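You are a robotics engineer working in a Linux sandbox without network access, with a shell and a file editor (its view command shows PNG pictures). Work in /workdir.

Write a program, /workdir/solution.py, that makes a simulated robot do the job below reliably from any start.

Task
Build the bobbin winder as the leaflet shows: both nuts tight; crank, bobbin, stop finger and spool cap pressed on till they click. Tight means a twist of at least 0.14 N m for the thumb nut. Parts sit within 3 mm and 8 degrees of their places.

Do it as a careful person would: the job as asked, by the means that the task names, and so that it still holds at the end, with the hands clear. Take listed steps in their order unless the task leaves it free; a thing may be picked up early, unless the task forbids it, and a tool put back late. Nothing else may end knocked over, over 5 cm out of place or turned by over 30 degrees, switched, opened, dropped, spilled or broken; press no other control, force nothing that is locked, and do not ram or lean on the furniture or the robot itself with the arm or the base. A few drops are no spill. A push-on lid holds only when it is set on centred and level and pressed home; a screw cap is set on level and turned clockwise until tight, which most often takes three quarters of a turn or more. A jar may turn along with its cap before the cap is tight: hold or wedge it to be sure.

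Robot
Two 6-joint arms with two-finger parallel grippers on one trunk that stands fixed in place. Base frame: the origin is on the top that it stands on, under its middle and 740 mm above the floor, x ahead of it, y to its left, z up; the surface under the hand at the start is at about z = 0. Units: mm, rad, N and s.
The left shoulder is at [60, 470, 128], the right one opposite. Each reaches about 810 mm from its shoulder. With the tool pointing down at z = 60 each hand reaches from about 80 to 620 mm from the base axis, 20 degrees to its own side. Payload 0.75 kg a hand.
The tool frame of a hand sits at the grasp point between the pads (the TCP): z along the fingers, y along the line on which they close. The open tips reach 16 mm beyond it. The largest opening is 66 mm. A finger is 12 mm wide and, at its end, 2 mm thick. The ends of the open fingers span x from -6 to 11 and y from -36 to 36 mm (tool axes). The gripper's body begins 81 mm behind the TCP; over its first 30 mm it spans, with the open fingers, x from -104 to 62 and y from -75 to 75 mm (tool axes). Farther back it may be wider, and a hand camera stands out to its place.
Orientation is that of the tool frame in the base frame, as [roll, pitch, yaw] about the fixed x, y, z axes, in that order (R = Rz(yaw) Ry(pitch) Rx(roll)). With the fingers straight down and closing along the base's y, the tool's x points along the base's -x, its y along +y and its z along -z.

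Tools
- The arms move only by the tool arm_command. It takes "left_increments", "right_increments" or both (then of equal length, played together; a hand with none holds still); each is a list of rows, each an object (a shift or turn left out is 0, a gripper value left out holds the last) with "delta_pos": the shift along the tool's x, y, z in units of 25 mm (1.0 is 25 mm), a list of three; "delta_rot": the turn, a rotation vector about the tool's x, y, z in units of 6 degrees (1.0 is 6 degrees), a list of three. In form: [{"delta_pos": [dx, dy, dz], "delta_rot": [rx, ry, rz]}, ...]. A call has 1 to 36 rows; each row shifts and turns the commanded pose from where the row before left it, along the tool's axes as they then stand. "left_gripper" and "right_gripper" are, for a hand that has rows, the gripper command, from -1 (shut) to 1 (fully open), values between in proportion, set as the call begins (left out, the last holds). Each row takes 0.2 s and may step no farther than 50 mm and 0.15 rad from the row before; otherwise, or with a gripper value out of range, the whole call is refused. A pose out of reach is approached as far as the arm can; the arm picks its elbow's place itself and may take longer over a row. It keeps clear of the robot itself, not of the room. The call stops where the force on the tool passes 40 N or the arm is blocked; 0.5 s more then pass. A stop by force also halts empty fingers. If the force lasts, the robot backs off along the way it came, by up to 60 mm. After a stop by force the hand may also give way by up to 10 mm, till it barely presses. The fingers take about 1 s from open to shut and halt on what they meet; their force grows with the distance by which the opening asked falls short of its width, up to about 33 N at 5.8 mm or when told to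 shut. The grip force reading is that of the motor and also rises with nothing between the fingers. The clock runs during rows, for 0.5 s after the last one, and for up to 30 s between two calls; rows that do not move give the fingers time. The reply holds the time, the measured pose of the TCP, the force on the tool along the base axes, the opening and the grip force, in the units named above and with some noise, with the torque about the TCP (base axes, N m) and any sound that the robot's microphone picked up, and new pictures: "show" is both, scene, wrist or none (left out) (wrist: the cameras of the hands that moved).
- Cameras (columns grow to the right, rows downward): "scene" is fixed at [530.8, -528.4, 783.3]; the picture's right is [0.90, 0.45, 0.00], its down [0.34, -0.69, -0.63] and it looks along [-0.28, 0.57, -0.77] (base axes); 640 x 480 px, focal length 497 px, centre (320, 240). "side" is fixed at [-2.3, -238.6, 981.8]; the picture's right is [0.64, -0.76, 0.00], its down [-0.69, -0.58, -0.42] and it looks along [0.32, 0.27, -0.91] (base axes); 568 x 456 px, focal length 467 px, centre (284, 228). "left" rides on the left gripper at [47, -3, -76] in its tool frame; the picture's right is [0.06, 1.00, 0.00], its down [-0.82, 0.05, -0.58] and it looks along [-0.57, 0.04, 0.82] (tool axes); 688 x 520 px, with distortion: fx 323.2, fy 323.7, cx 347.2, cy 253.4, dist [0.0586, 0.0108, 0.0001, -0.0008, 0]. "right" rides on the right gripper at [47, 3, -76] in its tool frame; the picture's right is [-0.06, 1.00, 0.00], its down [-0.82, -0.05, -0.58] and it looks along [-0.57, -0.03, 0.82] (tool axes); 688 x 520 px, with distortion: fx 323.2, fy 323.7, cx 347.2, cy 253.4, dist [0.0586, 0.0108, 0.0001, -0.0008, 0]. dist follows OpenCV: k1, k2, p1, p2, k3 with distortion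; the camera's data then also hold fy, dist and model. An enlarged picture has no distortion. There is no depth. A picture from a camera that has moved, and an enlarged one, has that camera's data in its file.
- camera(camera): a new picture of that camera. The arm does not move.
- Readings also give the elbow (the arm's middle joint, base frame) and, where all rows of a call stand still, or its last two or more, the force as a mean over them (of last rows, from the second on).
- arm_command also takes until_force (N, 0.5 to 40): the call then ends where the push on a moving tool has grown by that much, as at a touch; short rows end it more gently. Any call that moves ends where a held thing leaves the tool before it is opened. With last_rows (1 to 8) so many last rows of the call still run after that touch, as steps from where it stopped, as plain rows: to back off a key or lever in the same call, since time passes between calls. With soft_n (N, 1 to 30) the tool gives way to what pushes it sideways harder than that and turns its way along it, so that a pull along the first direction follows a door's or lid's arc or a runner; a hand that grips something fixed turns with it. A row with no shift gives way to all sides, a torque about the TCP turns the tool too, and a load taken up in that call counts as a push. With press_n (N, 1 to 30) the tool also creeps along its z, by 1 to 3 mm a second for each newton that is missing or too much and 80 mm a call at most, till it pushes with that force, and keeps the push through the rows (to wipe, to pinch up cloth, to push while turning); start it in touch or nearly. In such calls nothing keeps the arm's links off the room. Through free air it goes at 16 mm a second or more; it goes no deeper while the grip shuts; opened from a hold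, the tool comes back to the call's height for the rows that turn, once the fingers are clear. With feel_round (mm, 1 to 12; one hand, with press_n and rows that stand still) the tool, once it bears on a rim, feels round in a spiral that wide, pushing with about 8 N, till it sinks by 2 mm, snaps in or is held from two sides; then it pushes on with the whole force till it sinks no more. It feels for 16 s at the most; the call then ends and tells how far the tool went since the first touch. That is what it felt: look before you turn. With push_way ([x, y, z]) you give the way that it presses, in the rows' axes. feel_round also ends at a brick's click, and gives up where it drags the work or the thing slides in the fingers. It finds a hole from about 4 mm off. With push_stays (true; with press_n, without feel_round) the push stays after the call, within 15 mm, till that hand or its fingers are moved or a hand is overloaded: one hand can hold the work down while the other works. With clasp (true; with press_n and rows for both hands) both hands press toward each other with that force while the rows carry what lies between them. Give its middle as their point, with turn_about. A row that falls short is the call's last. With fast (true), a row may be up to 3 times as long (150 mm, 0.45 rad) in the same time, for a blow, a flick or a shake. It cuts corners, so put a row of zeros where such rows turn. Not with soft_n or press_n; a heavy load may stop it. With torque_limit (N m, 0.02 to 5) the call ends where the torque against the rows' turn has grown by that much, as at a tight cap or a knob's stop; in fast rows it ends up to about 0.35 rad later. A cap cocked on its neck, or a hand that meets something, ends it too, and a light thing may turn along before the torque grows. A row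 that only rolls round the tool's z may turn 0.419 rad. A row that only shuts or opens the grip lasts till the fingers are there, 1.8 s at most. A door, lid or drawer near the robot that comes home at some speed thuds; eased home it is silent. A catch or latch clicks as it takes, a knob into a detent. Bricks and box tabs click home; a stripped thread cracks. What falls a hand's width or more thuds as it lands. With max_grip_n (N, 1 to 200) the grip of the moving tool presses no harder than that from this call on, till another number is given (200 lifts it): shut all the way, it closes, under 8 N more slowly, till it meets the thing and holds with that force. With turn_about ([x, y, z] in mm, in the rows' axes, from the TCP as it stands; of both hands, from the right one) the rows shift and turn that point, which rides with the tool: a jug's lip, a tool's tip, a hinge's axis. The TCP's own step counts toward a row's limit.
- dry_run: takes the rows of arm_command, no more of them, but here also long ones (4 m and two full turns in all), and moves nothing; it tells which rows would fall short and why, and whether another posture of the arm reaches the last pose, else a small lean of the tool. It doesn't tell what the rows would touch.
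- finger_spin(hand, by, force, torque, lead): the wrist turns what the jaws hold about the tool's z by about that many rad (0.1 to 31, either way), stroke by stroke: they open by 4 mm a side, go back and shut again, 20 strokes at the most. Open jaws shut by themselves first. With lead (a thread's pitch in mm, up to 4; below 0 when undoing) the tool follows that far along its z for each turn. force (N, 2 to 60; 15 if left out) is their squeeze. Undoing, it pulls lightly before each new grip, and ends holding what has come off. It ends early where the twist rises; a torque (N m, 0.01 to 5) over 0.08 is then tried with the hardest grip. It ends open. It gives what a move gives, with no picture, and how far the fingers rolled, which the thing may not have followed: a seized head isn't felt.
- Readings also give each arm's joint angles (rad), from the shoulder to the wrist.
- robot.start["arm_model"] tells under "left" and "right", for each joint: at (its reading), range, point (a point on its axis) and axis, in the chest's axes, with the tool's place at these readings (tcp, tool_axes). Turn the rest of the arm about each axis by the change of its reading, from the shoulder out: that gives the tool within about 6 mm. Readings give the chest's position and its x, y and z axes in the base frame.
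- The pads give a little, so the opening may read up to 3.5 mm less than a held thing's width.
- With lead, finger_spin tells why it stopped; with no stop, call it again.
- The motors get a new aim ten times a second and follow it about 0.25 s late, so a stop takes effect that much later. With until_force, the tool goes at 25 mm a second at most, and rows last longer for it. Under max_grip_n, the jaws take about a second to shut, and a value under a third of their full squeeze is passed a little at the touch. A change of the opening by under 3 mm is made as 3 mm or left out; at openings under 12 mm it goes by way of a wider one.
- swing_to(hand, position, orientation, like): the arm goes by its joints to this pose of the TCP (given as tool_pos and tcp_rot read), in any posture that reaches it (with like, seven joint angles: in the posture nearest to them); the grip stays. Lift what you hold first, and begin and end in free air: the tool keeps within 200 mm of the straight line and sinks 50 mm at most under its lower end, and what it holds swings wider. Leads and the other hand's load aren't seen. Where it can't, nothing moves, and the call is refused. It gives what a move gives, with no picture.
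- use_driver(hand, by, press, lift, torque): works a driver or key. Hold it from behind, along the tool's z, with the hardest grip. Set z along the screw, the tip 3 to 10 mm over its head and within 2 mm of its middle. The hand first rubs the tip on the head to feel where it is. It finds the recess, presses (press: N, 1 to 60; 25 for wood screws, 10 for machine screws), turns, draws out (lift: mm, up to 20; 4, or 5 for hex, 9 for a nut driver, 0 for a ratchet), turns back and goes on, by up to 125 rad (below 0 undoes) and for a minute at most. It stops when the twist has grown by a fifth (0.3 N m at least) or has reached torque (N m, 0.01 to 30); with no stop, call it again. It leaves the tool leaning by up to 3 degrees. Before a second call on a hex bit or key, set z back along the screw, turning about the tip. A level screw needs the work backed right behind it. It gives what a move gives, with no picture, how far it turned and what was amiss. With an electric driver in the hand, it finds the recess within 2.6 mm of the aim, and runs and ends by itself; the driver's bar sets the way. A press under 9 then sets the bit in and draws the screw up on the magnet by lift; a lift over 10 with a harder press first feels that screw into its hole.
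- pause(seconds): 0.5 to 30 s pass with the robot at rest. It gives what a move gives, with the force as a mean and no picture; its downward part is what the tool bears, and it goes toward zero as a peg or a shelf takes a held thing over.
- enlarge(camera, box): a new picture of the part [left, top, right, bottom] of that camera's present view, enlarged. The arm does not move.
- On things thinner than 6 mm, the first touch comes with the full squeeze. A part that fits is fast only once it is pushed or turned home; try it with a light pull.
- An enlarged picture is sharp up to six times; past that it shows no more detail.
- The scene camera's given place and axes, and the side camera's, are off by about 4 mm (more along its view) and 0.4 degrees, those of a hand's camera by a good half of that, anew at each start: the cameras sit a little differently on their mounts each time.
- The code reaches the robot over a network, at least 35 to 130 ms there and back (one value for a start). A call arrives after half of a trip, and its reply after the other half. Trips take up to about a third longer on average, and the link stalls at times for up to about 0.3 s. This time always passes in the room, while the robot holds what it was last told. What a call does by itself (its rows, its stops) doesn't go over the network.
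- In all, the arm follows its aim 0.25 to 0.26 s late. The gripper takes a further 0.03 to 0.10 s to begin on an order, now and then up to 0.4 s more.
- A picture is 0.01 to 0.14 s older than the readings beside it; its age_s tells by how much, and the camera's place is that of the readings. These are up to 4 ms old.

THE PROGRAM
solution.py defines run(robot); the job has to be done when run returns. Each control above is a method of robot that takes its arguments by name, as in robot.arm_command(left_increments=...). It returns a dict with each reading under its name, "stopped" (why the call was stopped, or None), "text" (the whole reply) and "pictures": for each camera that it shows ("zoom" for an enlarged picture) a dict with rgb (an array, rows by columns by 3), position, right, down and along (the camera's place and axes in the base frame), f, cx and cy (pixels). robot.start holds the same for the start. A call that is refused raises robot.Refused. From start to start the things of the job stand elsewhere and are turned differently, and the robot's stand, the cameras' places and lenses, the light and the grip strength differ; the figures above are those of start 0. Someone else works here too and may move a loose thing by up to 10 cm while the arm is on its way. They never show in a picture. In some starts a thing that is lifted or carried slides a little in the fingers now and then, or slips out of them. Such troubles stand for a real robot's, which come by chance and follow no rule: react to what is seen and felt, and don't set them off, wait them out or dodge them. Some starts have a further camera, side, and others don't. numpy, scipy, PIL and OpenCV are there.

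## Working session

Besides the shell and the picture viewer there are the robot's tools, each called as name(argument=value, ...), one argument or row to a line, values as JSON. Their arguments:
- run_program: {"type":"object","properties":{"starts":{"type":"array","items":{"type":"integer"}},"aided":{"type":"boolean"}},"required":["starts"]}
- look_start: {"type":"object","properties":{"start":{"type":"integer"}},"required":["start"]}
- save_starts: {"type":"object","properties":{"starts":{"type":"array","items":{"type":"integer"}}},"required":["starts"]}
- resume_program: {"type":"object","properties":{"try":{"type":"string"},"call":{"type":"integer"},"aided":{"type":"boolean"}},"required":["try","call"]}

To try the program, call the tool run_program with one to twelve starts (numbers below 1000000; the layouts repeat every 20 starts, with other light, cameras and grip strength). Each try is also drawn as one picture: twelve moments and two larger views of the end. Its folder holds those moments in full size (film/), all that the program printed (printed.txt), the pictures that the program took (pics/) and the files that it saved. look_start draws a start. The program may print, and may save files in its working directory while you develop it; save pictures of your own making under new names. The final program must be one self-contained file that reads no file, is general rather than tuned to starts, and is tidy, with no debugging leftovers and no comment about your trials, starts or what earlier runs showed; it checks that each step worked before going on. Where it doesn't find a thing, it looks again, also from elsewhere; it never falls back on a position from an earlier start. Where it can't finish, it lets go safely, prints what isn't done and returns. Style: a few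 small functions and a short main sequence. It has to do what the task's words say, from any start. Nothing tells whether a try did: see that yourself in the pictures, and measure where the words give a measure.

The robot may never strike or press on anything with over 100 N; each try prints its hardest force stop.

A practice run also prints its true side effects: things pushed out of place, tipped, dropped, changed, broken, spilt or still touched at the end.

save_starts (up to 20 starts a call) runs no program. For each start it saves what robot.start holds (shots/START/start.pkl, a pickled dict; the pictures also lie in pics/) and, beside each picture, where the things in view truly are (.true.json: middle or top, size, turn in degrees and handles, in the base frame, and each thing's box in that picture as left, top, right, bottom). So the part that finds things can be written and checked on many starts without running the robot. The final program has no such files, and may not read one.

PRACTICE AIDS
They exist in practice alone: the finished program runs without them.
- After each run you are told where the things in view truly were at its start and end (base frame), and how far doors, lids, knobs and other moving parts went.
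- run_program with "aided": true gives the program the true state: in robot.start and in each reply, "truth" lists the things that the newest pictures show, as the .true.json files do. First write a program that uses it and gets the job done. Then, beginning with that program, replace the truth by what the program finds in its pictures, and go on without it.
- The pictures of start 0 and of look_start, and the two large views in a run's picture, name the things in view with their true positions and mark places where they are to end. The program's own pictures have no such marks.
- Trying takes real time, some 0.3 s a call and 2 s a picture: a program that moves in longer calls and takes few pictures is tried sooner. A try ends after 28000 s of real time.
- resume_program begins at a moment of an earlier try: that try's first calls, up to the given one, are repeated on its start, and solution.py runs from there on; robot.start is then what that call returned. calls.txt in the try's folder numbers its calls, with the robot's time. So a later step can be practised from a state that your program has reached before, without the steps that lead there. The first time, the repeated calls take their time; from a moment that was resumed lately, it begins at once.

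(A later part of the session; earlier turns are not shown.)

View /workdir/runs/003_start0/pics/001_right.png

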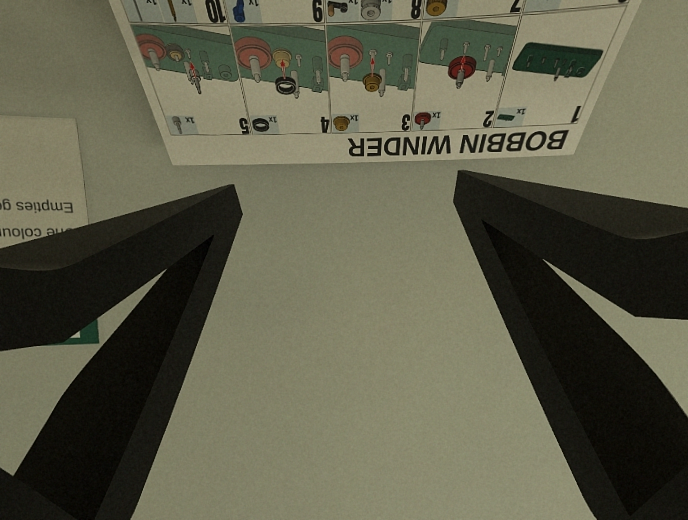

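View /workdir/runs/002_start0/pics/002_zoom.png

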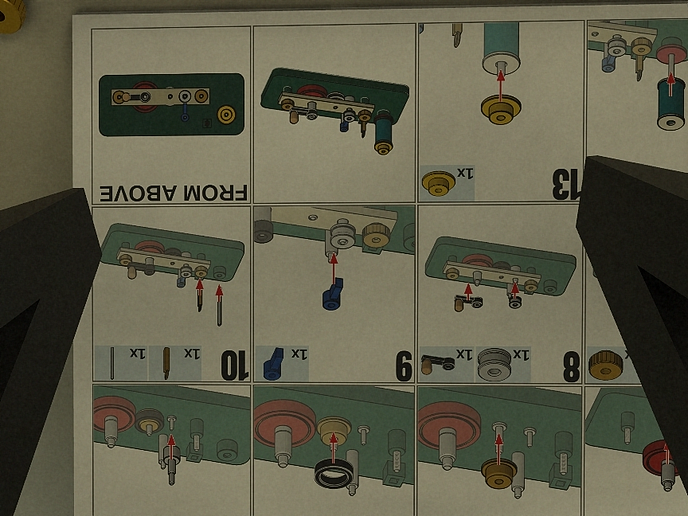

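```bash
cd /workdir; cat > solution.py <<'E'
import numpy as np, cv2, pickle, time, sys, os
def run(robot):
    r=robot.arm_command(right_increments=[{"delta_pos":[-0.3,0.2,-0.2],"delta_rot":[0,-0.85,0]}]*9, left_increments=[{"delta_pos":[0.3,0.6,-0.2]}]*9, show='wrist')
    for y in range(0,240,60):
        for x in range(150,600,80):
            robot.enlarge(camera='right',box=[x,y,x+100,y+75])
E
```

```text
(no output)
```

run_program(
  starts=[0],
)

```text
start 0: the program ran to its end; ended at 4 s after 25 calls; force stops 0; side effects: none; picture: runs/004_start0/film.png
truly, at the start (base frame, mm): drive wheel middle [409.0, -213.0, 24.0], turned -56.0 degrees; idler hub middle [338.0, 364.0, 7.0], turned 83.0 degrees; rubber tyre middle [362.0, 229.0, 5.0], turned -157.0 degrees; spindle middle [430.0, 352.0, 23.0], turned 24.0 degrees; bridge plate middle [338.0, -53.0, 16.0], turned -100.0 degrees; spool pin middle [296.0, 150.0, 49.0], turned -89.0 degrees; felt pad middle [294.0, 254.0, 20.0], turned -89.0 degrees; thread spool middle [203.0, 394.0, 26.0], turned -97.0 degrees; thread guide middle [295.0, 202.0, 32.0], turned -89.0 degrees; thumb nut middle [481.0, -251.0, 7.0], turned 100.0 degrees; thumb nut middle [266.0, -340.0, 7.0], turned 145.0 degrees; crank middle [185.0, -277.0, 8.0], turned 6.0 degrees; bobbin middle [325.0, 68.0, 6.0], turned 76.0 degrees; stop finger middle [277.0, -193.0, 6.0], turned -72.0 degrees; spool cap middle [59.0, -181.0, 6.0], turned -130.0 degrees; pin rest middle [295.0, 202.0, 13.0], turned -89.0 degrees
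truly, at the end (base frame, mm): drive wheel middle [409.0, -213.0, 24.0], turned -56.0 degrees; idler hub middle [338.0, 364.0, 7.0], turned 83.0 degrees; rubber tyre middle [362.0, 229.0, 5.0], turned -157.0 degrees; spindle middle [430.0, 352.0, 23.0], turned 24.0 degrees; bridge plate middle [338.0, -53.0, 16.0], turned -100.0 degrees; spool pin middle [296.0, 150.0, 49.0], turned -89.0 degrees; felt pad middle [294.0, 254.0, 20.0], turned -89.0 degrees; thread spool middle [203.0, 394.0, 26.0], turned -97.0 degrees; thread guide middle [295.0, 202.0, 32.0], turned -89.0 degrees; thumb nut middle [481.0, -251.0, 7.0], turned 100.0 degrees; thumb nut middle [266.0, -340.0, 7.0], turned 145.0 degrees; crank middle [185.0, -277.0, 8.0], turned 6.0 degrees; bobbin middle [325.0, 68.0, 6.0], turned 76.0 degrees; stop finger middle [277.0, -193.0, 6.0], turned -72.0 degrees; spool cap middle [59.0, -181.0, 6.0], turned -130.0 degrees; pin rest middle [295.0, 202.0, 13.0], turned -89.0 degrees
```

```bash
cd /workdir; python3 - <<'E'
import cv2, numpy as np, json, glob
fs=sorted(glob.glob('runs/004_start0/pics/*zoom.png'))
F=323.2*6.5
W,H=3600,1800
out=np.zeros((H,W,3),np.float32); wt=np.zeros((H,W,1),np.float32)
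for f in fs:
    j=json.load(open(f[:-3]+'json')); im=cv2.imread(f).astype(np.float32)
    s=F/j['f']
    M=np.array([[s,0,1400-s*j['cx']],[0,s,1700-s*j['cy']]])
    out+=cv2.warpAffine(im,M,(W,H)); wt+=cv2.warpAffine(np.ones(im.shape[:2],np.float32),M,(W,H))[...,None]
out=out/np.maximum(wt,1e-3)
out=np.clip(out*1.8,0,255).astype(np.uint8)[::-1,::-1]
cv2.imwrite('/tmp/leaf.png',out)
cv2.imwrite('/tmp/leaf_s.png',cv2.resize(out,None,fx=0.5,fy=0.5,interpolation=cv2.INTER_AREA))
E
```

```text
(no output)
```

View /tmp/leaf_s.png

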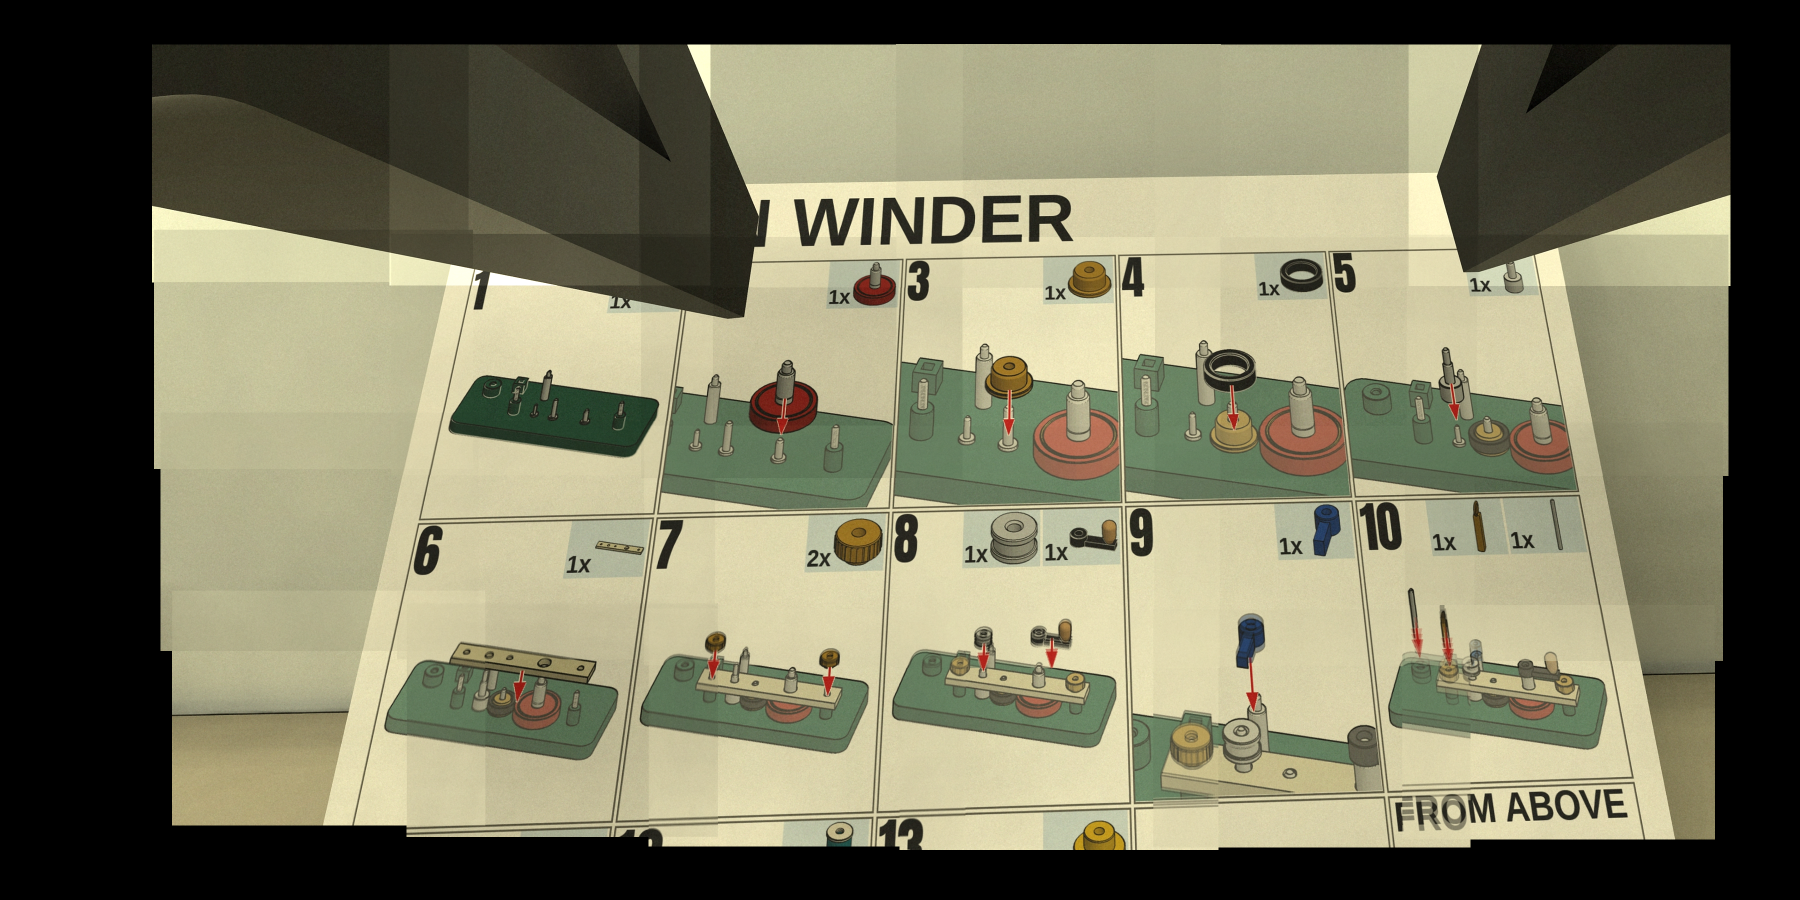

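```bash
mkdir -p /workdir/dev; cd /workdir; cat > dev/mini.py <<'E'
import numpy as np, cv2, pickle, time, sys, os
from scipy.spatial.transform import Rotation as Ro
np.set_printoptions(precision=2, suppress=True, linewidth=200)
def Rof(rpy): return Ro.from_euler('xyz', rpy).as_matrix()
def down(yaw=0., pitch=0., roll=0.):
    return Ro.from_euler('z', yaw, degrees=True).as_matrix() @ np.diag([-1.,1,-1]) @ Ro.from_euler('yx', [pitch,roll], degrees=True).as_matrix()
LOG=[]
class Arm:
    def __init__(s, robot, side):
        s.robot, s.side = robot, side
        s.r = robot.start
        s.p, s.R = s.pos(), s.rot()
    def pos(s): return np.array(s.r[s.side+'_tool_pos'], float)
    def rot(s): return Rof(s.r[s.side+'_tcp_rot'])
    def rows(s, p, R, step=30., turn=0.12, n=None):
        rv = Ro.from_matrix(s.R.T @ R).as_rotvec()
        if n is None: n = int(max(1, np.ceil(np.linalg.norm(p - s.p)/step), np.ceil(np.linalg.norm(rv)/turn)))
        out=[]; Rk=s.R
        for k in range(n):
            out.append({'delta_pos': list(map(float,Rk.T @ (p - s.p)/n/25)), 'delta_rot': list(map(float,rv/n/np.radians(6)))})
            Rk = Rk @ Ro.from_rotvec(rv/n).as_matrix()
        return out
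    def go(s, p=None, R=None, grip=None, step=30., n=None, wait=0, **kw):
        p = s.p if p is None else np.array(p,float); R = s.R if R is None else R
        rows = s.rows(p,R,step,n=n)+[{}]*wait
        if grip is not None: kw[s.side+'_gripper']=grip
        s.r = s.robot.arm_command(**{s.side+'_increments': rows}, **kw)
        s.p, s.R = p, R
        LOG.append((s.side,'go',p,R,{k:v for k,v in s.r.items() if k!='pictures'}))
        return s.r
    def tell(s, tag=''):
        r=s.r; d=s.side
        print(tag, 't',r['clock'],'cmd',s.p,'err',s.pos()-s.p,'rerr',np.degrees(Ro.from_matrix(s.rot()@s.R.T).as_rotvec()),'F',r[d+'_ft_force'],'w',r[d+'_width'],r[d+'_grasp_force'],r['stopped'] or '')
def proj(pic,P):
    d=np.array(P)-pic['position']
    z=d@pic['along']
    return np.array([pic['cx']+pic['f']*(d@pic['right'])/z, pic['cy']+pic['f']*(d@pic['down'])/z])
def zoom(robot,cam,c,w):
    x=min(max(c[0]-w/2,0),688-w); y=min(max(c[1]-w*3/8,0),520-w*.75)
    return robot.enlarge(camera=cam,box=[int(x),int(y),int(x+w),int(y+w*.75)])
E
cat > solution.py <<'E'
import sys; sys.path.insert(0,'/workdir/dev')
from mini import *
def run(robot):
    L,R=Arm(robot,'left'),Arm(robot,'right')
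    L.go([250,300,250],down())
    R.go([400,-40,190],down(0,-35),show='wrist'); R.tell()
    R.go(wait=10); R.tell()
    for y in (0,60,120):
        for x in range(90,560,80):
            robot.enlarge(camera='right',box=[x,y,x+110,y+82])
    R.go([240,-40,200],down(0,0)); R.tell()
    R.go([190,-20,160],down(0,0),show='wrist'); R.tell()
    R.go([190,-20,100],down(0,0),show='wrist'); R.tell()
    R.go([190,-20,130],down(0,25),show='wrist'); R.tell()
    R.go([150,-20,80],down(0,-25),show='wrist'); R.tell()
E
```

```text
(no output)
```

run_program(
  starts=[0],
)

```text
start 0: the program ran to its end; ended at 15 s after 26 calls; force stops 0; side effects: none; picture: runs/005_start0/film.png
truly, at the start (base frame, mm): drive wheel middle [409.0, -213.0, 24.0], turned -56.0 degrees; idler hub middle [338.0, 364.0, 7.0], turned 83.0 degrees; rubber tyre middle [362.0, 229.0, 5.0], turned -157.0 degrees; spindle middle [430.0, 352.0, 23.0], turned 24.0 degrees; bridge plate middle [338.0, -53.0, 16.0], turned -100.0 degrees; spool pin middle [296.0, 150.0, 49.0], turned -89.0 degrees; felt pad middle [294.0, 254.0, 20.0], turned -89.0 degrees; thread spool middle [203.0, 394.0, 26.0], turned -97.0 degrees; thread guide middle [295.0, 202.0, 32.0], turned -89.0 degrees; thumb nut middle [481.0, -251.0, 7.0], turned 100.0 degrees; thumb nut middle [266.0, -340.0, 7.0], turned 145.0 degrees; crank middle [185.0, -277.0, 8.0], turned 6.0 degrees; bobbin middle [325.0, 68.0, 6.0], turned 76.0 degrees; stop finger middle [277.0, -193.0, 6.0], turned -72.0 degrees; spool cap middle [59.0, -181.0, 6.0], turned -130.0 degrees; pin rest middle [295.0, 202.0, 13.0], turned -89.0 degrees
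truly, at the end (base frame, mm): drive wheel middle [409.0, -213.0, 24.0], turned -56.0 degrees; idler hub middle [338.0, 364.0, 7.0], turned 83.0 degrees; rubber tyre middle [362.0, 229.0, 5.0], turned -157.0 degrees; spindle middle [430.0, 352.0, 23.0], turned 24.0 degrees; bridge plate middle [338.0, -53.0, 16.0], turned -100.0 degrees; spool pin middle [296.0, 150.0, 49.0], turned -89.0 degrees; felt pad middle [294.0, 254.0, 20.0], turned -89.0 degrees; thread spool middle [203.0, 394.0, 26.0], turned -97.0 degrees; thread guide middle [295.0, 202.0, 32.0], turned -89.0 degrees; thumb nut middle [481.0, -251.0, 7.0], turned 100.0 degrees; thumb nut middle [266.0, -340.0, 7.0], turned 145.0 degrees; crank middle [185.0, -277.0, 8.0], turned 6.0 degrees; bobbin middle [325.0, 68.0, 6.0], turned 76.0 degrees; stop finger middle [277.0, -193.0, 6.0], turned -72.0 degrees; spool cap middle [59.0, -181.0, 6.0], turned -130.0 degrees; winder base middle [220.0, -20.0, 29.0], turned -90.0 degrees
 t 3.8 cmd [400. -40. 190.] err [-1.2 -1.1  8.5] rerr [ 0.83  0.22 -0.14] F [1.2, 1.5, 4.2] w 65.9 0.1 
 t 6.5 cmd [400. -40. 190.] err [-0.8 -0.8  7.6] rerr [ 0.73 -0.01  0.02] F [0.2, 1.0, 3.8] w 65.9 0.0 
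 t 9.5 cmd [240. -40. 200.] err [  3.    1.5 -15.3] rerr [-1.87  0.11  0.21] F [1.3, 3.2, -4.4] w 65.9 0.0 
 t 10.7 cmd [190. -20. 160.] err [ 1.6  0.7 -4.9] rerr [-0.84 -0.17  0.09] F [2.2, 10.4, 3.1] w 65.9 0.0 
 t 11.7 cmd [190. -20. 100.] err [1.2 1.8 9.6] rerr [ 0.78 -0.57  0.1 ] F [0.7, 1.2, 3.5] w 65.9 0.0 
 t 13.1 cmd [190. -20. 130.] err [-0.5 -1.   2.8] rerr [ 0.35 -0.82  0.22] F [-6.4, -12.0, -2.2] w 65.9 0.1 
 t 15.2 cmd [150. -20.  80.] err [ 0.9  1.  -1.5] rerr [-0.29  0.02 -0.34] F [0.5, 6.9, 1.5] w 65.9 0.0
```

```bash
cd /workdir; cat > dev/stitch.py <<'E'
import cv2, numpy as np, json, glob, sys
def stitch(fs,F,W,H,cx,cy):
    out=np.zeros((H,W,3),np.float32); wt=np.zeros((H,W,1),np.float32)
    for f in fs:
        j=json.load(open(f[:-3]+'json')); im=cv2.imread(f).astype(np.float32)
        im*=190/np.percentile(im,90)
        s=F/j['f']
        M=np.array([[s,0,cx-s*j['cx']],[0,s,cy-s*j['cy']]])
        h,w=im.shape[:2]
        ww=(np.hanning(h+2)[1:-1,None]*np.hanning(w+2)[None,1:-1]).astype(np.float32)**2+1e-6
        out+=cv2.warpAffine(im*ww[...,None],M,(W,H)); wt+=cv2.warpAffine(ww,M,(W,H))[...,None]
    return np.clip(out/np.maximum(wt,1e-9),0,255).astype(np.uint8)
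if __name__=='__main__':
    out=stitch(sorted(glob.glob(sys.argv[1]+'/pics/*zoom.png')),323.2*6,3400,1400,1600,1550)[::-1,::-1]
    cv2.imwrite('/tmp/leaf.png',out)
    cv2.imwrite('/tmp/leaf_s.png',cv2.resize(out,None,fx=0.55,fy=0.55,interpolation=cv2.INTER_AREA))
E
python3 dev/stitch.py runs/005_start0; ls runs/005_start0/pics
```

```text
000_left.json
000_left.png
000_right.json
000_right.png
000_scene.json
000_scene.png
000_side.json
000_side.png
002_right.json
002_right.png
005_zoom.json
005_zoom.png
006_zoom.json
006_zoom.png
007_zoom.json
007_zoom.png
008_zoom.json
008_zoom.png
009_zoom.json
009_zoom.png
010_zoom.json
010_zoom.png
011_zoom.json
011_zoom.png
012_zoom.json
012_zoom.png
013_zoom.json
013_zoom.png
014_zoom.json
014_zoom.png
015_zoom.json
015_zoom.png
016_zoom.json
016_zoom.png
017_zoom.json
017_zoom.png
018_zoom.json
018_zoom.png
019_zoom.json
019_zoom.png
020_zoom.json
020_zoom.png
021_zoom.json
021_zoom.png
022_zoom.json
022_zoom.png
024_right.json
024_right.png
025_right.json
025_right.png
027_right.json
027_right.png
028_right.json
028_right.png
```

View /tmp/leaf_s.png

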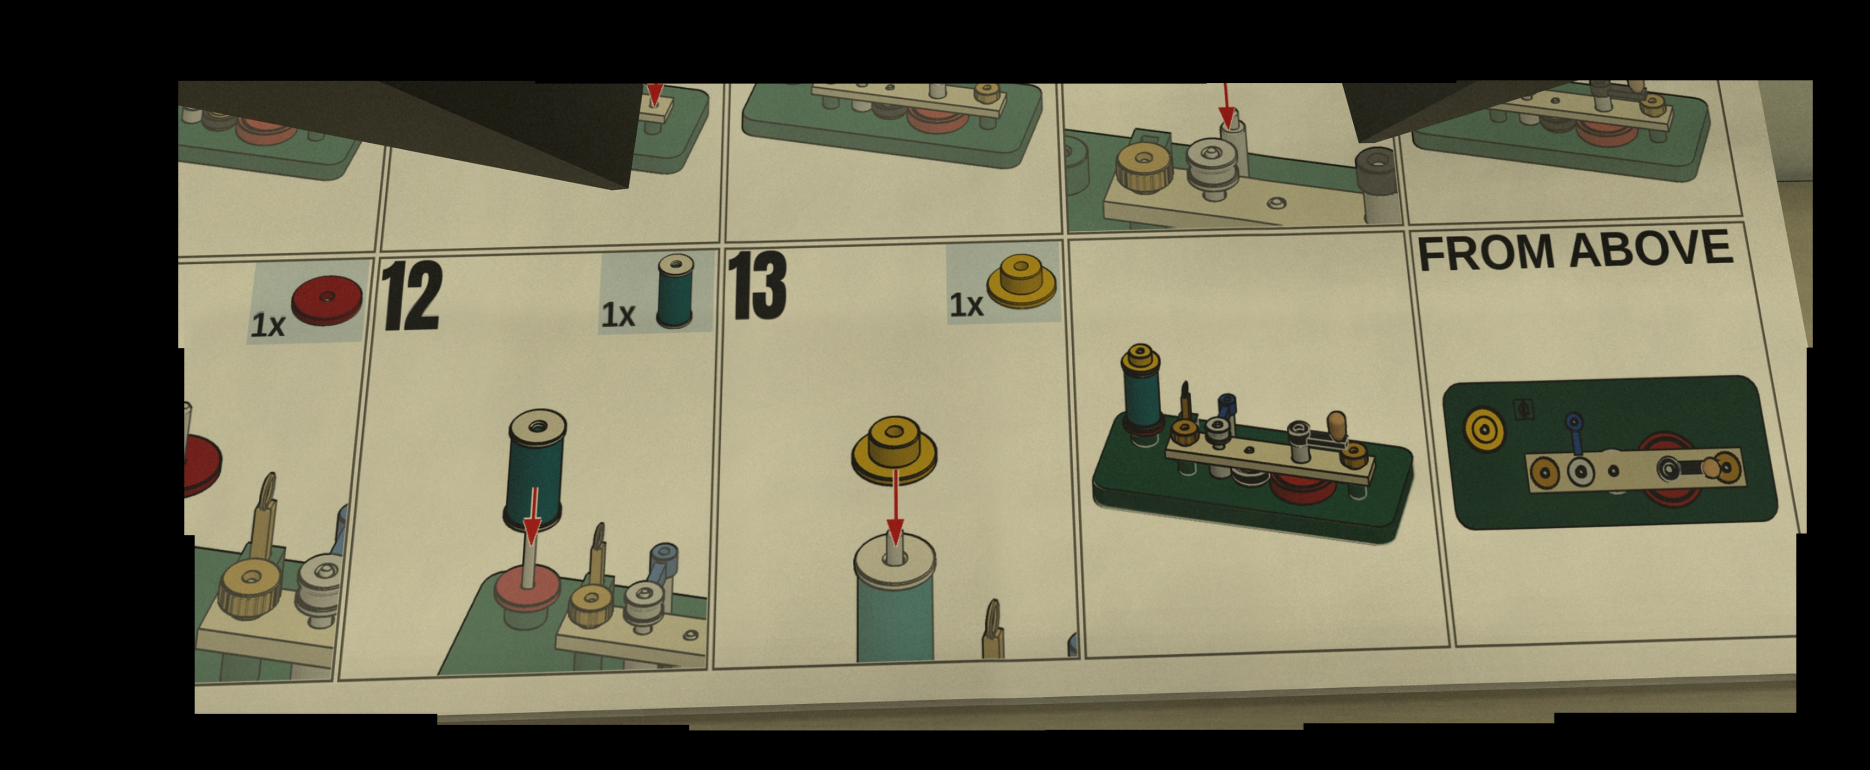

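```bash
cd /workdir; cat > dev/mont.py <<'E'
import cv2, numpy as np, sys, os
def mont(fs,out,cols=2,scale=1.,gain=True,label=True):
    ims=[]
    for f in fs:
        im=cv2.imread(f) if isinstance(f,str) else f
        im=im.astype(np.float32)
        if gain: im*=220/np.percentile(im,98)
        im=np.clip(im,0,255).astype(np.uint8)
        im=cv2.resize(im,(int(688*scale),int(520*scale)),interpolation=cv2.INTER_AREA if scale<1 else cv2.INTER_CUBIC)
        if label and isinstance(f,str): cv2.putText(im,os.path.basename(f)[:-4],(4,16),0,0.5,(255,0,255),1)
        ims.append(im)
    while len(ims)%cols: ims.append(ims[0]*0)
    cv2.imwrite(out,np.vstack([np.hstack(ims[i:i+cols]) for i in range(0,len(ims),cols)]))
if __name__=='__main__':
    mont(sys.argv[3:],'/tmp/m.png',int(sys.argv[1]),float(sys.argv[2]))
E
python3 dev/mont.py 2 1.3 runs/005_start0/pics/02[4578]_right.png
python3 - <<'E'
import json,glob
for i in range(20):
    T={}
    for f in glob.glob(f'/workdir/shots/{i}/pics/*.true.json'):
        for t in json.load(open(f))['things']:
            T[(t['name'],tuple(t['centre']))]=t
    print(i, len(glob.glob(f'/workdir/shots/{i}/pics/*.png')), '; '.join(f"{t['name']} {t['centre'][0]:.0f},{t['centre'][1]:.0f},{t['centre'][2]:.0f} y{t['yaw']:.0f}"+(f" T{t['tilt']}" if t['tilt'] else '') for k,t in sorted(T.items())))
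    if i<2: print({t['name']:t['size'] for t in T.values()})
E
```

```text
0 4 bobbin 325,68,6 y76; bridge plate 338,-53,16 y-100; crank 185,-277,8 y6 T87; drive wheel 409,-213,24 y-56; felt pad 294,254,20 y-89; idler hub 338,364,7 y83; pin rest 295,202,13 y-89; rubber tyre 362,229,5 y-157; spindle 430,352,23 y24; spool cap 59,-181,6 y-130; spool pin 296,150,49 y-89; stop finger 277,-193,6 y-72; thread guide 295,202,32 y-89; thread spool 203,394,26 y-97; thumb nut 266,-340,7 y145; thumb nut 481,-251,7 y100
{'drive wheel': [54.0, 54.0, 48.0], 'idler hub': [29.0, 29.0, 14.0], 'rubber tyre': [32.0, 32.0, 9.0], 'spindle': [18.0, 18.0, 45.0], 'bridge plate': [170.0, 28.0, 8.0], 'spool pin': [6.0, 6.0, 82.0], 'felt pad': [34.0, 34.0, 4.0], 'thread spool': [30.0, 30.0, 52.0], 'thread guide': [6.0, 14.0, 48.0], 'thumb nut': [22.0, 22.0, 13.0], 'crank': [49.0, 18.0, 29.0], 'bobbin': [21.0, 21.0, 12.0], 'stop finger': [14.0, 31.0, 11.0], 'spool cap': [32.0, 32.0, 12.0], 'pin rest': [150.0, 44.0, 26.0]}
1 4 bobbin 467,-3,6 y-31; bridge plate 366,75,16 y-87; bridge rest 366,76,6 y-87; crank 459,-54,8 y-8 T87; drive wheel 405,-365,24 y-83; felt pad 338,353,20 y-85; idler hub 133,292,7 y68; rubber tyre 193,203,5 y-76; spindle 443,161,23 y-126; spool cap 331,-250,6 y-41; spool pin 347,249,49 y-85; stop finger 242,-160,6 y-108; thread guide 342,301,32 y-85; thread spool 440,272,26 y-18; thumb nut 106,-140,7 y42; thumb nut 427,-126,7 y151
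{'drive wheel': [54.0, 54.0, 48.0], 'idler hub': [29.0, 29.0, 14.0], 'rubber tyre': [32.0, 32.0, 9.0], 'spindle': [18.0, 18.0, 45.0], 'bridge plate': [170.0, 28.0, 8.0], 'spool pin': [6.0, 6.0, 82.0], 'felt pad': [34.0, 34.0, 4.0], 'thread spool': [30.0, 30.0, 52.0], 'thread guide': [6.0, 14.0, 48.0], 'thumb nut': [22.0, 22.0, 13.0], 'crank': [49.0, 18.0, 29.0], 'bobbin': [21.0, 21.0, 12.0], 'stop finger': [14.0, 31.0, 11.0], 'spool cap': [32.0, 32.0, 12.0], 'bridge rest': [122.0, 50.0, 12.0]}
2 4 bobbin 184,230,6 y-6; bridge plate 372,-198,16 y-64; crank 329,-433,8 y-150 T87; drive wheel 424,-408,24 y165; felt pad 356,141,20 y-89; idler hub 377,-52,7 y179; pin rest 356,89,13 y-89; rubber tyre 429,-37,5 y-53; spindle 290,199,23 y-159; spool cap 256,-420,6 y-151; spool pin 357,37,49 y-89; stop finger 227,-334,6 y-83; thread guide 356,89,32 y-89; thread spool 252,136,26 y23; thumb nut 106,-160,7 y3; thumb nut 199,-506,7 y75
3 4 bobbin 371,-164,6 y36; bridge plate 406,-43,16 y-90; crank 92,-240,8 y-53 T87; drive wheel 445,-398,24 y-63; felt pad 398,197,20 y-85; idler hub 469,110,7 y-45; pin rest 403,145,13 y-85; rubber tyre 179,83,5 y-136; spindle 328,304,23 y-13; spool cap 447,-267,6 y103; spool pin 407,93,49 y-85; stop finger 259,-286,6 y79; thread guide 403,145,32 y-85; thread spool 123,-12,26 y86; thumb nut 231,-403,7 y-140; thumb nut 390,-325,7 y85
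4 4 bobbin 327,232,6 y144; bridge plate 305,46,16 y-104; bridge rest 305,47,6 y-104; crank 305,-91,8 y-33 T87; drive wheel 183,-165,24 y-143; felt pad 266,341,20 y-106; idler hub 332,287,7 y-74; rubber tyre 247,416,5 y3; spindle 93,273,23 y-128; spool cap -27,-82,6 y71; spool pin 237,242,49 y-106; stop finger 196,-336,6 y-59; thread guide 251,292,32 y-106; thread spool 156,319,26 y134; thumb nut 150,-367,7 y90; thumb nut 195,-250,7 y89
5 4 bobbin 369,171,6 y-102; bridge plate 451,-51,16 y-102; crank 414,-374,8 y126 T87; drive wheel 154,-146,24 y-42; felt pad 295,213,20 y-118; idler hub 109,216,7 y-63; rubber tyre 366,39,5 y-74; spindle 447,327,23 y-20; spool cap 209,-272,6 y122; spool pin 246,121,49 y-118; stop finger 152,-353,6 y-44; thread guide 270,167,32 y-118; thread spool 252,341,26 y-132; thumb nut 351,-269,7 y-50; thumb nut 371,-157,7 y141; winder base 270,-70,29 y-90
6 4 bobbin 304,237,6 y50; bridge plate 291,-60,16 y-76; crank 348,-355,8 y-112 T87; drive wheel 200,-366,24 y61; felt pad 296,180,20 y-86; idler hub 250,251,7 y-20; pin rest 300,128,13 y-86; rubber tyre 206,186,5 y107; spindle 397,27,23 y-168; spool cap 373,104,6 y-149; spool pin 304,76,49 y-86; stop finger 255,-297,6 y-87; thread guide 300,128,32 y-86; thread spool 85,149,26 y-137; thumb nut 259,-215,7 y132; thumb nut 385,-180,7 y-36
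7 4 bobbin 259,250,6 y-51; bridge plate 383,69,16 y-87; crank 216,-213,8 y-85 T87; drive wheel 273,-411,24 y-28; felt pad 397,313,20 y-92; idler hub 461,238,7 y114; rubber tyre 205,328,5 y-120; spindle 325,247,23 y-100; spool cap 402,-77,6 y-22; spool pin 393,209,49 y-92; stop finger 98,-298,6 y23; thread guide 395,261,32 y-92; thread spool 463,437,26 y-65; thumb nut 150,-71,7 y68; thumb nut 382,-239,7 y37; winder base 270,30,29 y-90
8 4 bobbin 92,315,6 y-126; bridge plate 273,-24,16 y-90; bridge rest 273,-23,6 y-90; crank 396,-403,8 y165 T87; drive wheel 53,-250,24 y-92; felt pad 198,241,20 y-78; idler hub -11,125,7 y114; rubber tyre 123,199,5 y-122; spindle 165,-240,23 y83; spool cap 338,-3,6 y-117; spool pin 220,139,49 y-78; stop finger 324,-217,6 y155; thread guide 209,190,32 y-78; thread spool 314,106,26 y155; thumb nut 170,-411,7 y6; thumb nut 284,-337,7 y31
9 4 bobbin 420,72,6 y105; bridge plate 365,-48,16 y-57; crank 361,-232,8 y-173 T87; drive wheel 101,-336,24 y-53; felt pad 309,239,20 y-62; idler hub 432,132,7 y-94; pin rest 333,193,13 y-62; rubber tyre 177,369,5 y-59; spindle 309,69,23 y159; spool cap 180,-304,6 y-15; spool pin 357,147,49 y-62; stop finger 45,-149,6 y-45; thread guide 333,193,32 y-62; thread spool 229,114,26 y-166; thumb nut 282,-377,7 y125; thumb nut 436,-274,7 y-139
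10 4 bobbin 184,231,6 y57; bridge plate 393,38,16 y-120; bridge rest 393,39,6 y-120; crank 363,-311,8 y177 T87; drive wheel 138,-222,24 y34; felt pad 406,339,20 y-80; idler hub 253,251,7 y134; rubber tyre 352,408,5 y61; spindle 332,333,23 y-73; spool cap 387,-85,6 y35; spool pin 423,236,49 y-80; stop finger 143,-123,6 y105; thread guide 414,288,32 y-80; thread spool 103,247,26 y-2; thumb nut 273,-317,7 y-127; thumb nut 293,-208,7 y41
11 4 bobbin 124,340,6 y27; bridge plate 324,68,16 y-101; crank 403,-162,8 y-131 T87; drive wheel 90,-244,24 y-91; felt pad 415,240,20 y-92; idler hub 290,375,7 y-45; pin rest 413,188,13 y-92; rubber tyre 121,211,5 y-144; spindle 200,403,23 y-134; spool cap 170,-156,6 y10; spool pin 411,136,49 y-92; stop finger 256,-200,6 y-84; thread guide 413,188,32 y-92; thread spool 290,254,26 y37; thumb nut 267,-144,7 y-52; thumb nut 312,-329,7 y73
12 4 bobbin 217,99,6 y3; bridge plate 414,-123,16 y-101; crank 248,-251,8 y-4 T87; drive wheel 41,-242,24 y-60; felt pad 365,184,20 y-91; idler hub 439,54,7 y-14; rubber tyre 412,265,5 y-7; spindle 247,230,23 y58; spool cap 269,-386,6 y112; spool pin 363,80,49 y-91; stop finger 331,-246,6 y-77; thread guide 364,132,32 y-91; thread spool 170,89,26 y-176; thumb nut 215,-484,7 y103; thumb nut 356,-19,7 y172; winder base 270,-70,29 y-90
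13 4 bobbin 277,230,6 y36; bridge plate 335,23,16 y-112; crank 475,-297,8 y18 T87; drive wheel 83,-249,24 y139; felt pad 354,276,20 y-88; idler hub 445,-35,7 y-82; pin rest 355,224,13 y-88; rubber tyre 239,315,5 y20; spindle 242,137,23 y-131; spool cap 375,-113,6 y-83; spool pin 357,172,49 y-88; stop finger 166,-205,6 y98; thread guide 355,224,32 y-88; thread spool 420,306,26 y-165; thumb nut 317,-201,7 y-108; thumb nut 355,-289,7 y-175
14 4 bobbin 352,96,6 y-38; bridge plate 286,32,16 y-97; crank -28,-252,8 y136 T87; drive wheel 266,-149,24 y174; felt pad 319,275,20 y-97; idler hub 193,212,7 y165; pin rest 312,223,13 y-97; rubber tyre 39,161,5 y73; spindle 369,-37,23 y39; spool cap 120,-294,6 y34; spool pin 306,171,49 y-97; stop finger 94,-4,6 y4; thread guide 312,223,32 y-97; thread spool 164,349,26 y-69; thumb nut 268,-224,7 y38; thumb nut 364,-231,7 y-52
15 4 bobbin 336,93,6 y126; bridge plate 323,-40,16 y-87; bridge rest 323,-39,6 y-87; crank 293,-342,8 y-68 T87; drive wheel 216,-232,24 y-31; felt pad 420,263,20 y-88; idler hub 508,213,7 y180; rubber tyre 425,348,5 y-21; spindle 216,182,23 y152; spool cap 395,-227,6 y157; spool pin 423,159,49 y-88; stop finger 140,-221,6 y35; thread guide 422,211,32 y-88; thread spool -3,105,26 y-172; thumb nut 89,-314,7 y-37; thumb nut 128,-115,7 y58
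16 4 bobbin 429,206,6 y-137; bridge plate 343,43,16 y-116; bridge rest 343,44,6 y-116; crank 440,-12,8 y53 T87; drive wheel 287,-237,24 y40; felt pad 334,360,20 y-105; idler hub 54,111,7 y-66; rubber tyre 195,537,5 y62; spindle 407,308,23 y87; spool cap 394,-110,6 y-108; spool pin 306,260,49 y-105; stop finger 183,-141,6 y38; thread guide 320,310,32 y-105; thread spool 210,246,26 y-77; thumb nut 213,-212,7 y54; thumb nut 441,-180,7 y-65
17 4 bobbin 426,271,6 y7; bridge plate 324,66,16 y-80; bridge rest 323,67,6 y-80; crank 410,-10,8 y132 T87; drive wheel 250,-286,24 y59; felt pad 341,302,20 y-91; idler hub 433,114,7 y17; rubber tyre 209,312,5 y-79; spindle 81,259,23 y59; spool cap 434,-134,6 y-43; spool pin 338,198,49 y-91; stop finger 77,11,6 y-61; thread guide 340,250,32 y-91; thread spool 165,249,26 y-14; thumb nut 284,-217,7 y-43; thumb nut 328,-141,7 y-67
18 4 bobbin 508,280,6 y28; bridge plate 318,-29,16 y-93; bridge rest 318,-28,6 y-93; crank 155,-222,8 y125 T87; drive wheel 312,-199,24 y116; felt pad 353,204,20 y-99; idler hub 87,213,7 y146; rubber tyre 220,285,5 y114; spindle 457,310,23 y-71; spool cap 446,-291,6 y110; spool pin 337,102,49 y-99; stop finger 403,-19,6 y121; thread guide 345,153,32 y-99; thread spool 223,410,26 y107; thumb nut 216,-354,7 y-35; thumb nut 398,-192,7 y-36
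19 4 bobbin 379,438,6 y-30; bridge plate 396,1,16 y-101; crank 267,-263,8 y21 T87; drive wheel 78,-255,24 y152; felt pad 276,346,20 y-70; idler hub 443,161,7 y19; rubber tyre 83,211,5 y174; spindle 384,211,23 y-7; spool cap 291,-374,6 y16; spool pin 312,248,49 y-70; stop finger 246,-145,6 y-30; thread guide 294,297,32 y-70; thread spool 499,312,26 y-140; thumb nut 185,-102,7 y-166; thumb nut 487,-14,7 y-80; winder base 270,30,29 y-90
```

View /tmp/m.png

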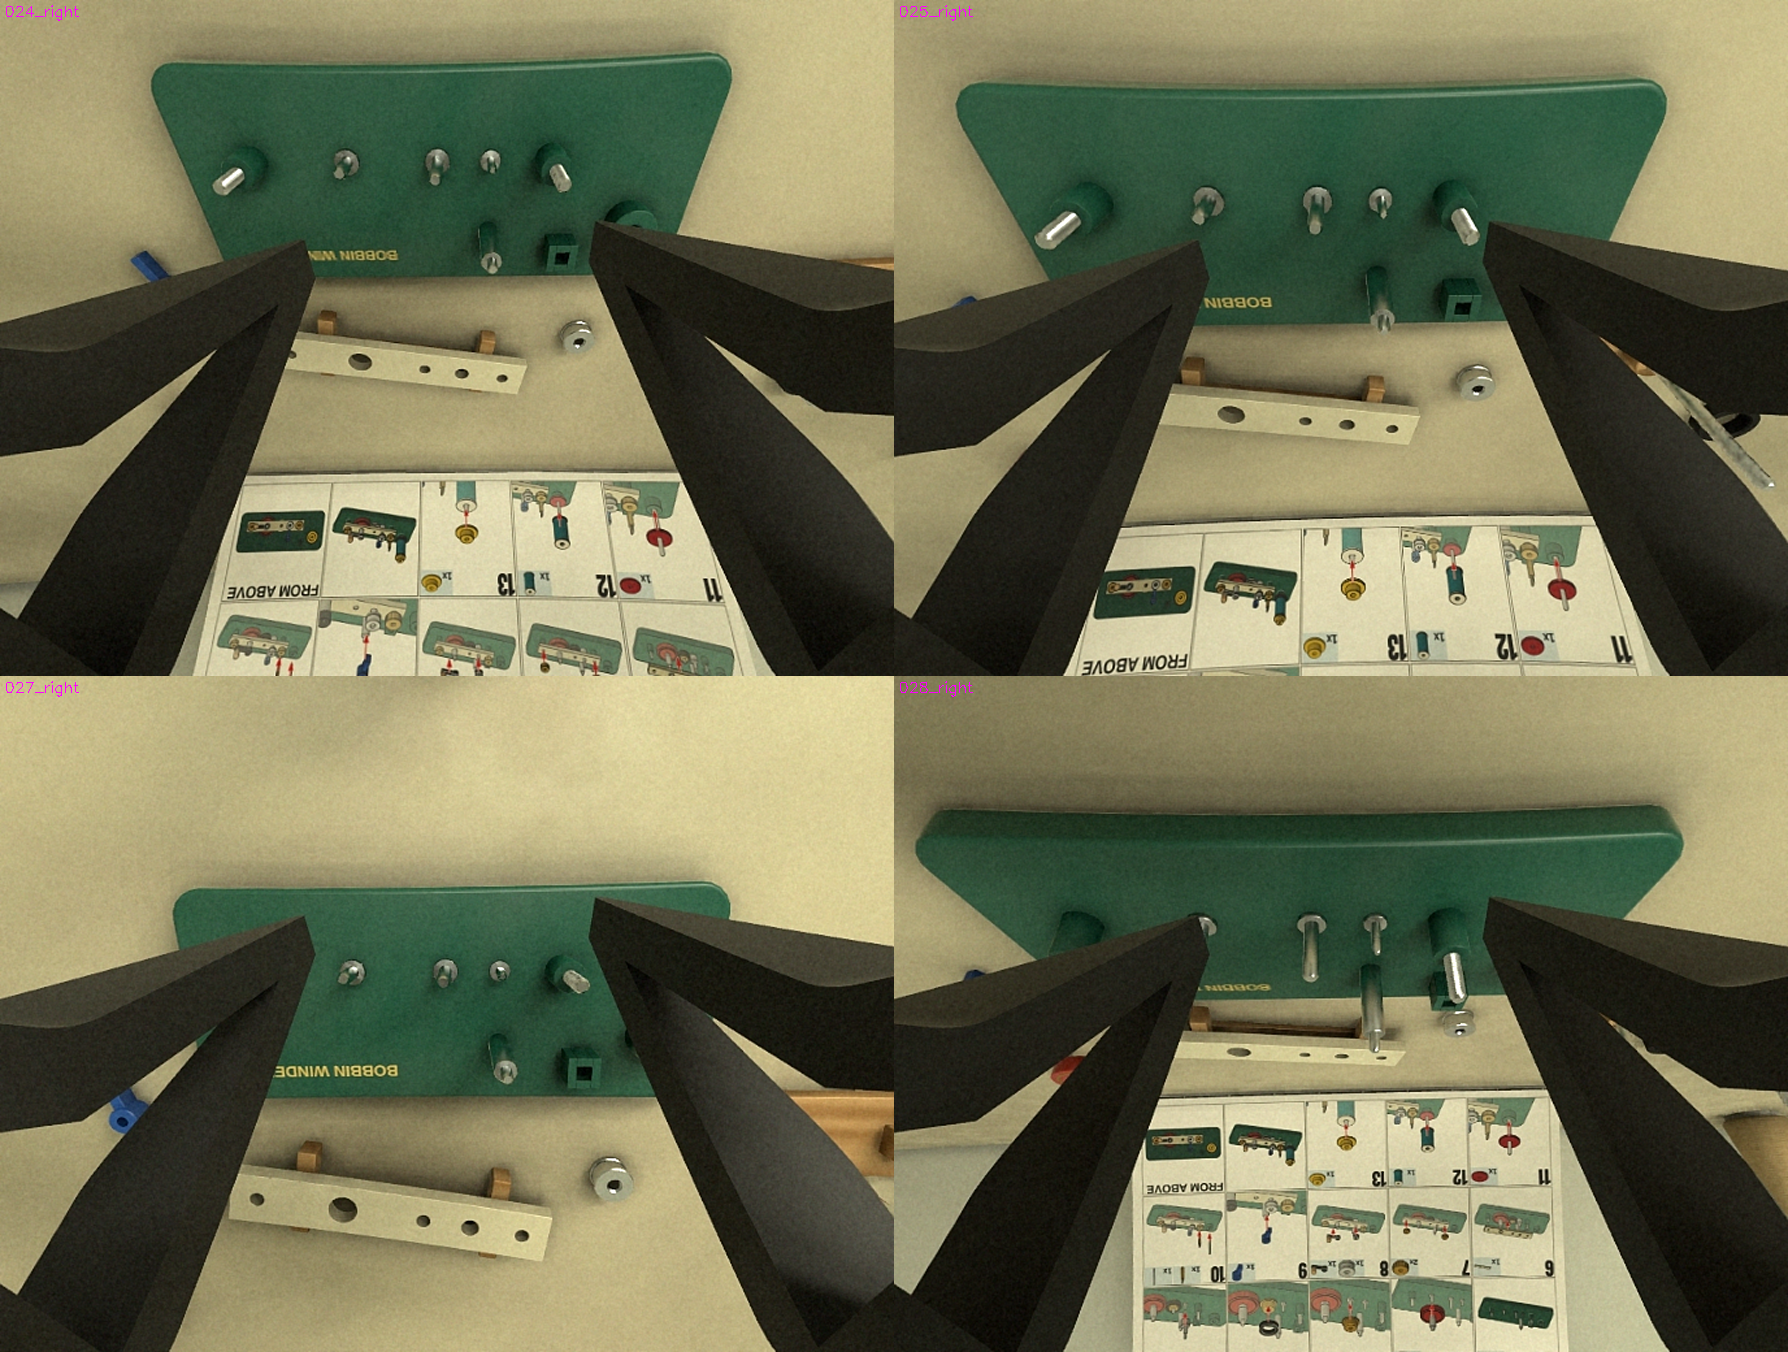

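```bash
cd /workdir; cat >> dev/mini.py <<'E'
CAM={'left':np.array([47,-3,-76.]),'right':np.array([47,3,-76.])}
def camgo(A,P,dist,yaw,pitch,v=-110,**kw):
    """place so that P is at row 253+v, distance dist"""
    R=down(yaw,pitch)
    along=np.array([-0.57,0,0.82]); dn=np.array([-0.82,0,-0.58])
    d=along+dn*v/323.; d/=np.linalg.norm(d)
    p=np.array(P)-R@(CAM[A.side]+d*dist)
    return p,R
def findzoom(robot,A,P,w):
    pic=A.r['pictures'][A.side]
    return zoom(robot,A.side,proj(pic,P),w)
E
cat > solution.py <<'E'
import sys; sys.path.insert(0,'/workdir/dev')
from mini import *
def run(robot):
    L,R=Arm(robot,'left'),Arm(robot,'right')
    T={}
    for t in robot.start['truth']: T[t['name']]=np.array(t['centre'])
    L.go([250,300,250],down())
    k=0
    for A,names in ((R,['crank','drive wheel','thumb nut','stop finger','spool cap','bridge plate']),(L,['bobbin','idler hub','rubber tyre','spindle','thread spool','thread guide','spool pin','felt pad'])):
        for n in names:
            y0=40 if A is R else -40
            views=[(y0,20,230),(y0,-30,260)]
            if n in('crank','stop finger','thread guide'): views+=[(y0+(50 if A is R else -50),-30,260),(0,-30,260)]
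            for yaw,pitch,dist in views:
                if n in ('thread guide','spool pin','felt pad','thread spool','bobbin','rubber tyre'): dist+=40
                p,Rr=camgo(A,T[n],dist,yaw,pitch,v=-80)
                p[2]=max(p[2],130 if A is L else 90)
                A.go(p,Rr,wait=2,show='wrist'); A.tell(n)
                r=findzoom(robot,A,T[n],260 if n=='bridge plate' else 130)
                pickle.dump(r,open(f'z{k:02d}.pkl','wb'))
                cv2.imwrite(f'z{k:02d}_{n.replace(" ","_")}.png',r['pictures']['zoom']['rgb'][...,::-1]); k+=1
        A.go([250,-300 if A is R else 300,250],down())
E
```

```text
(no output)
```

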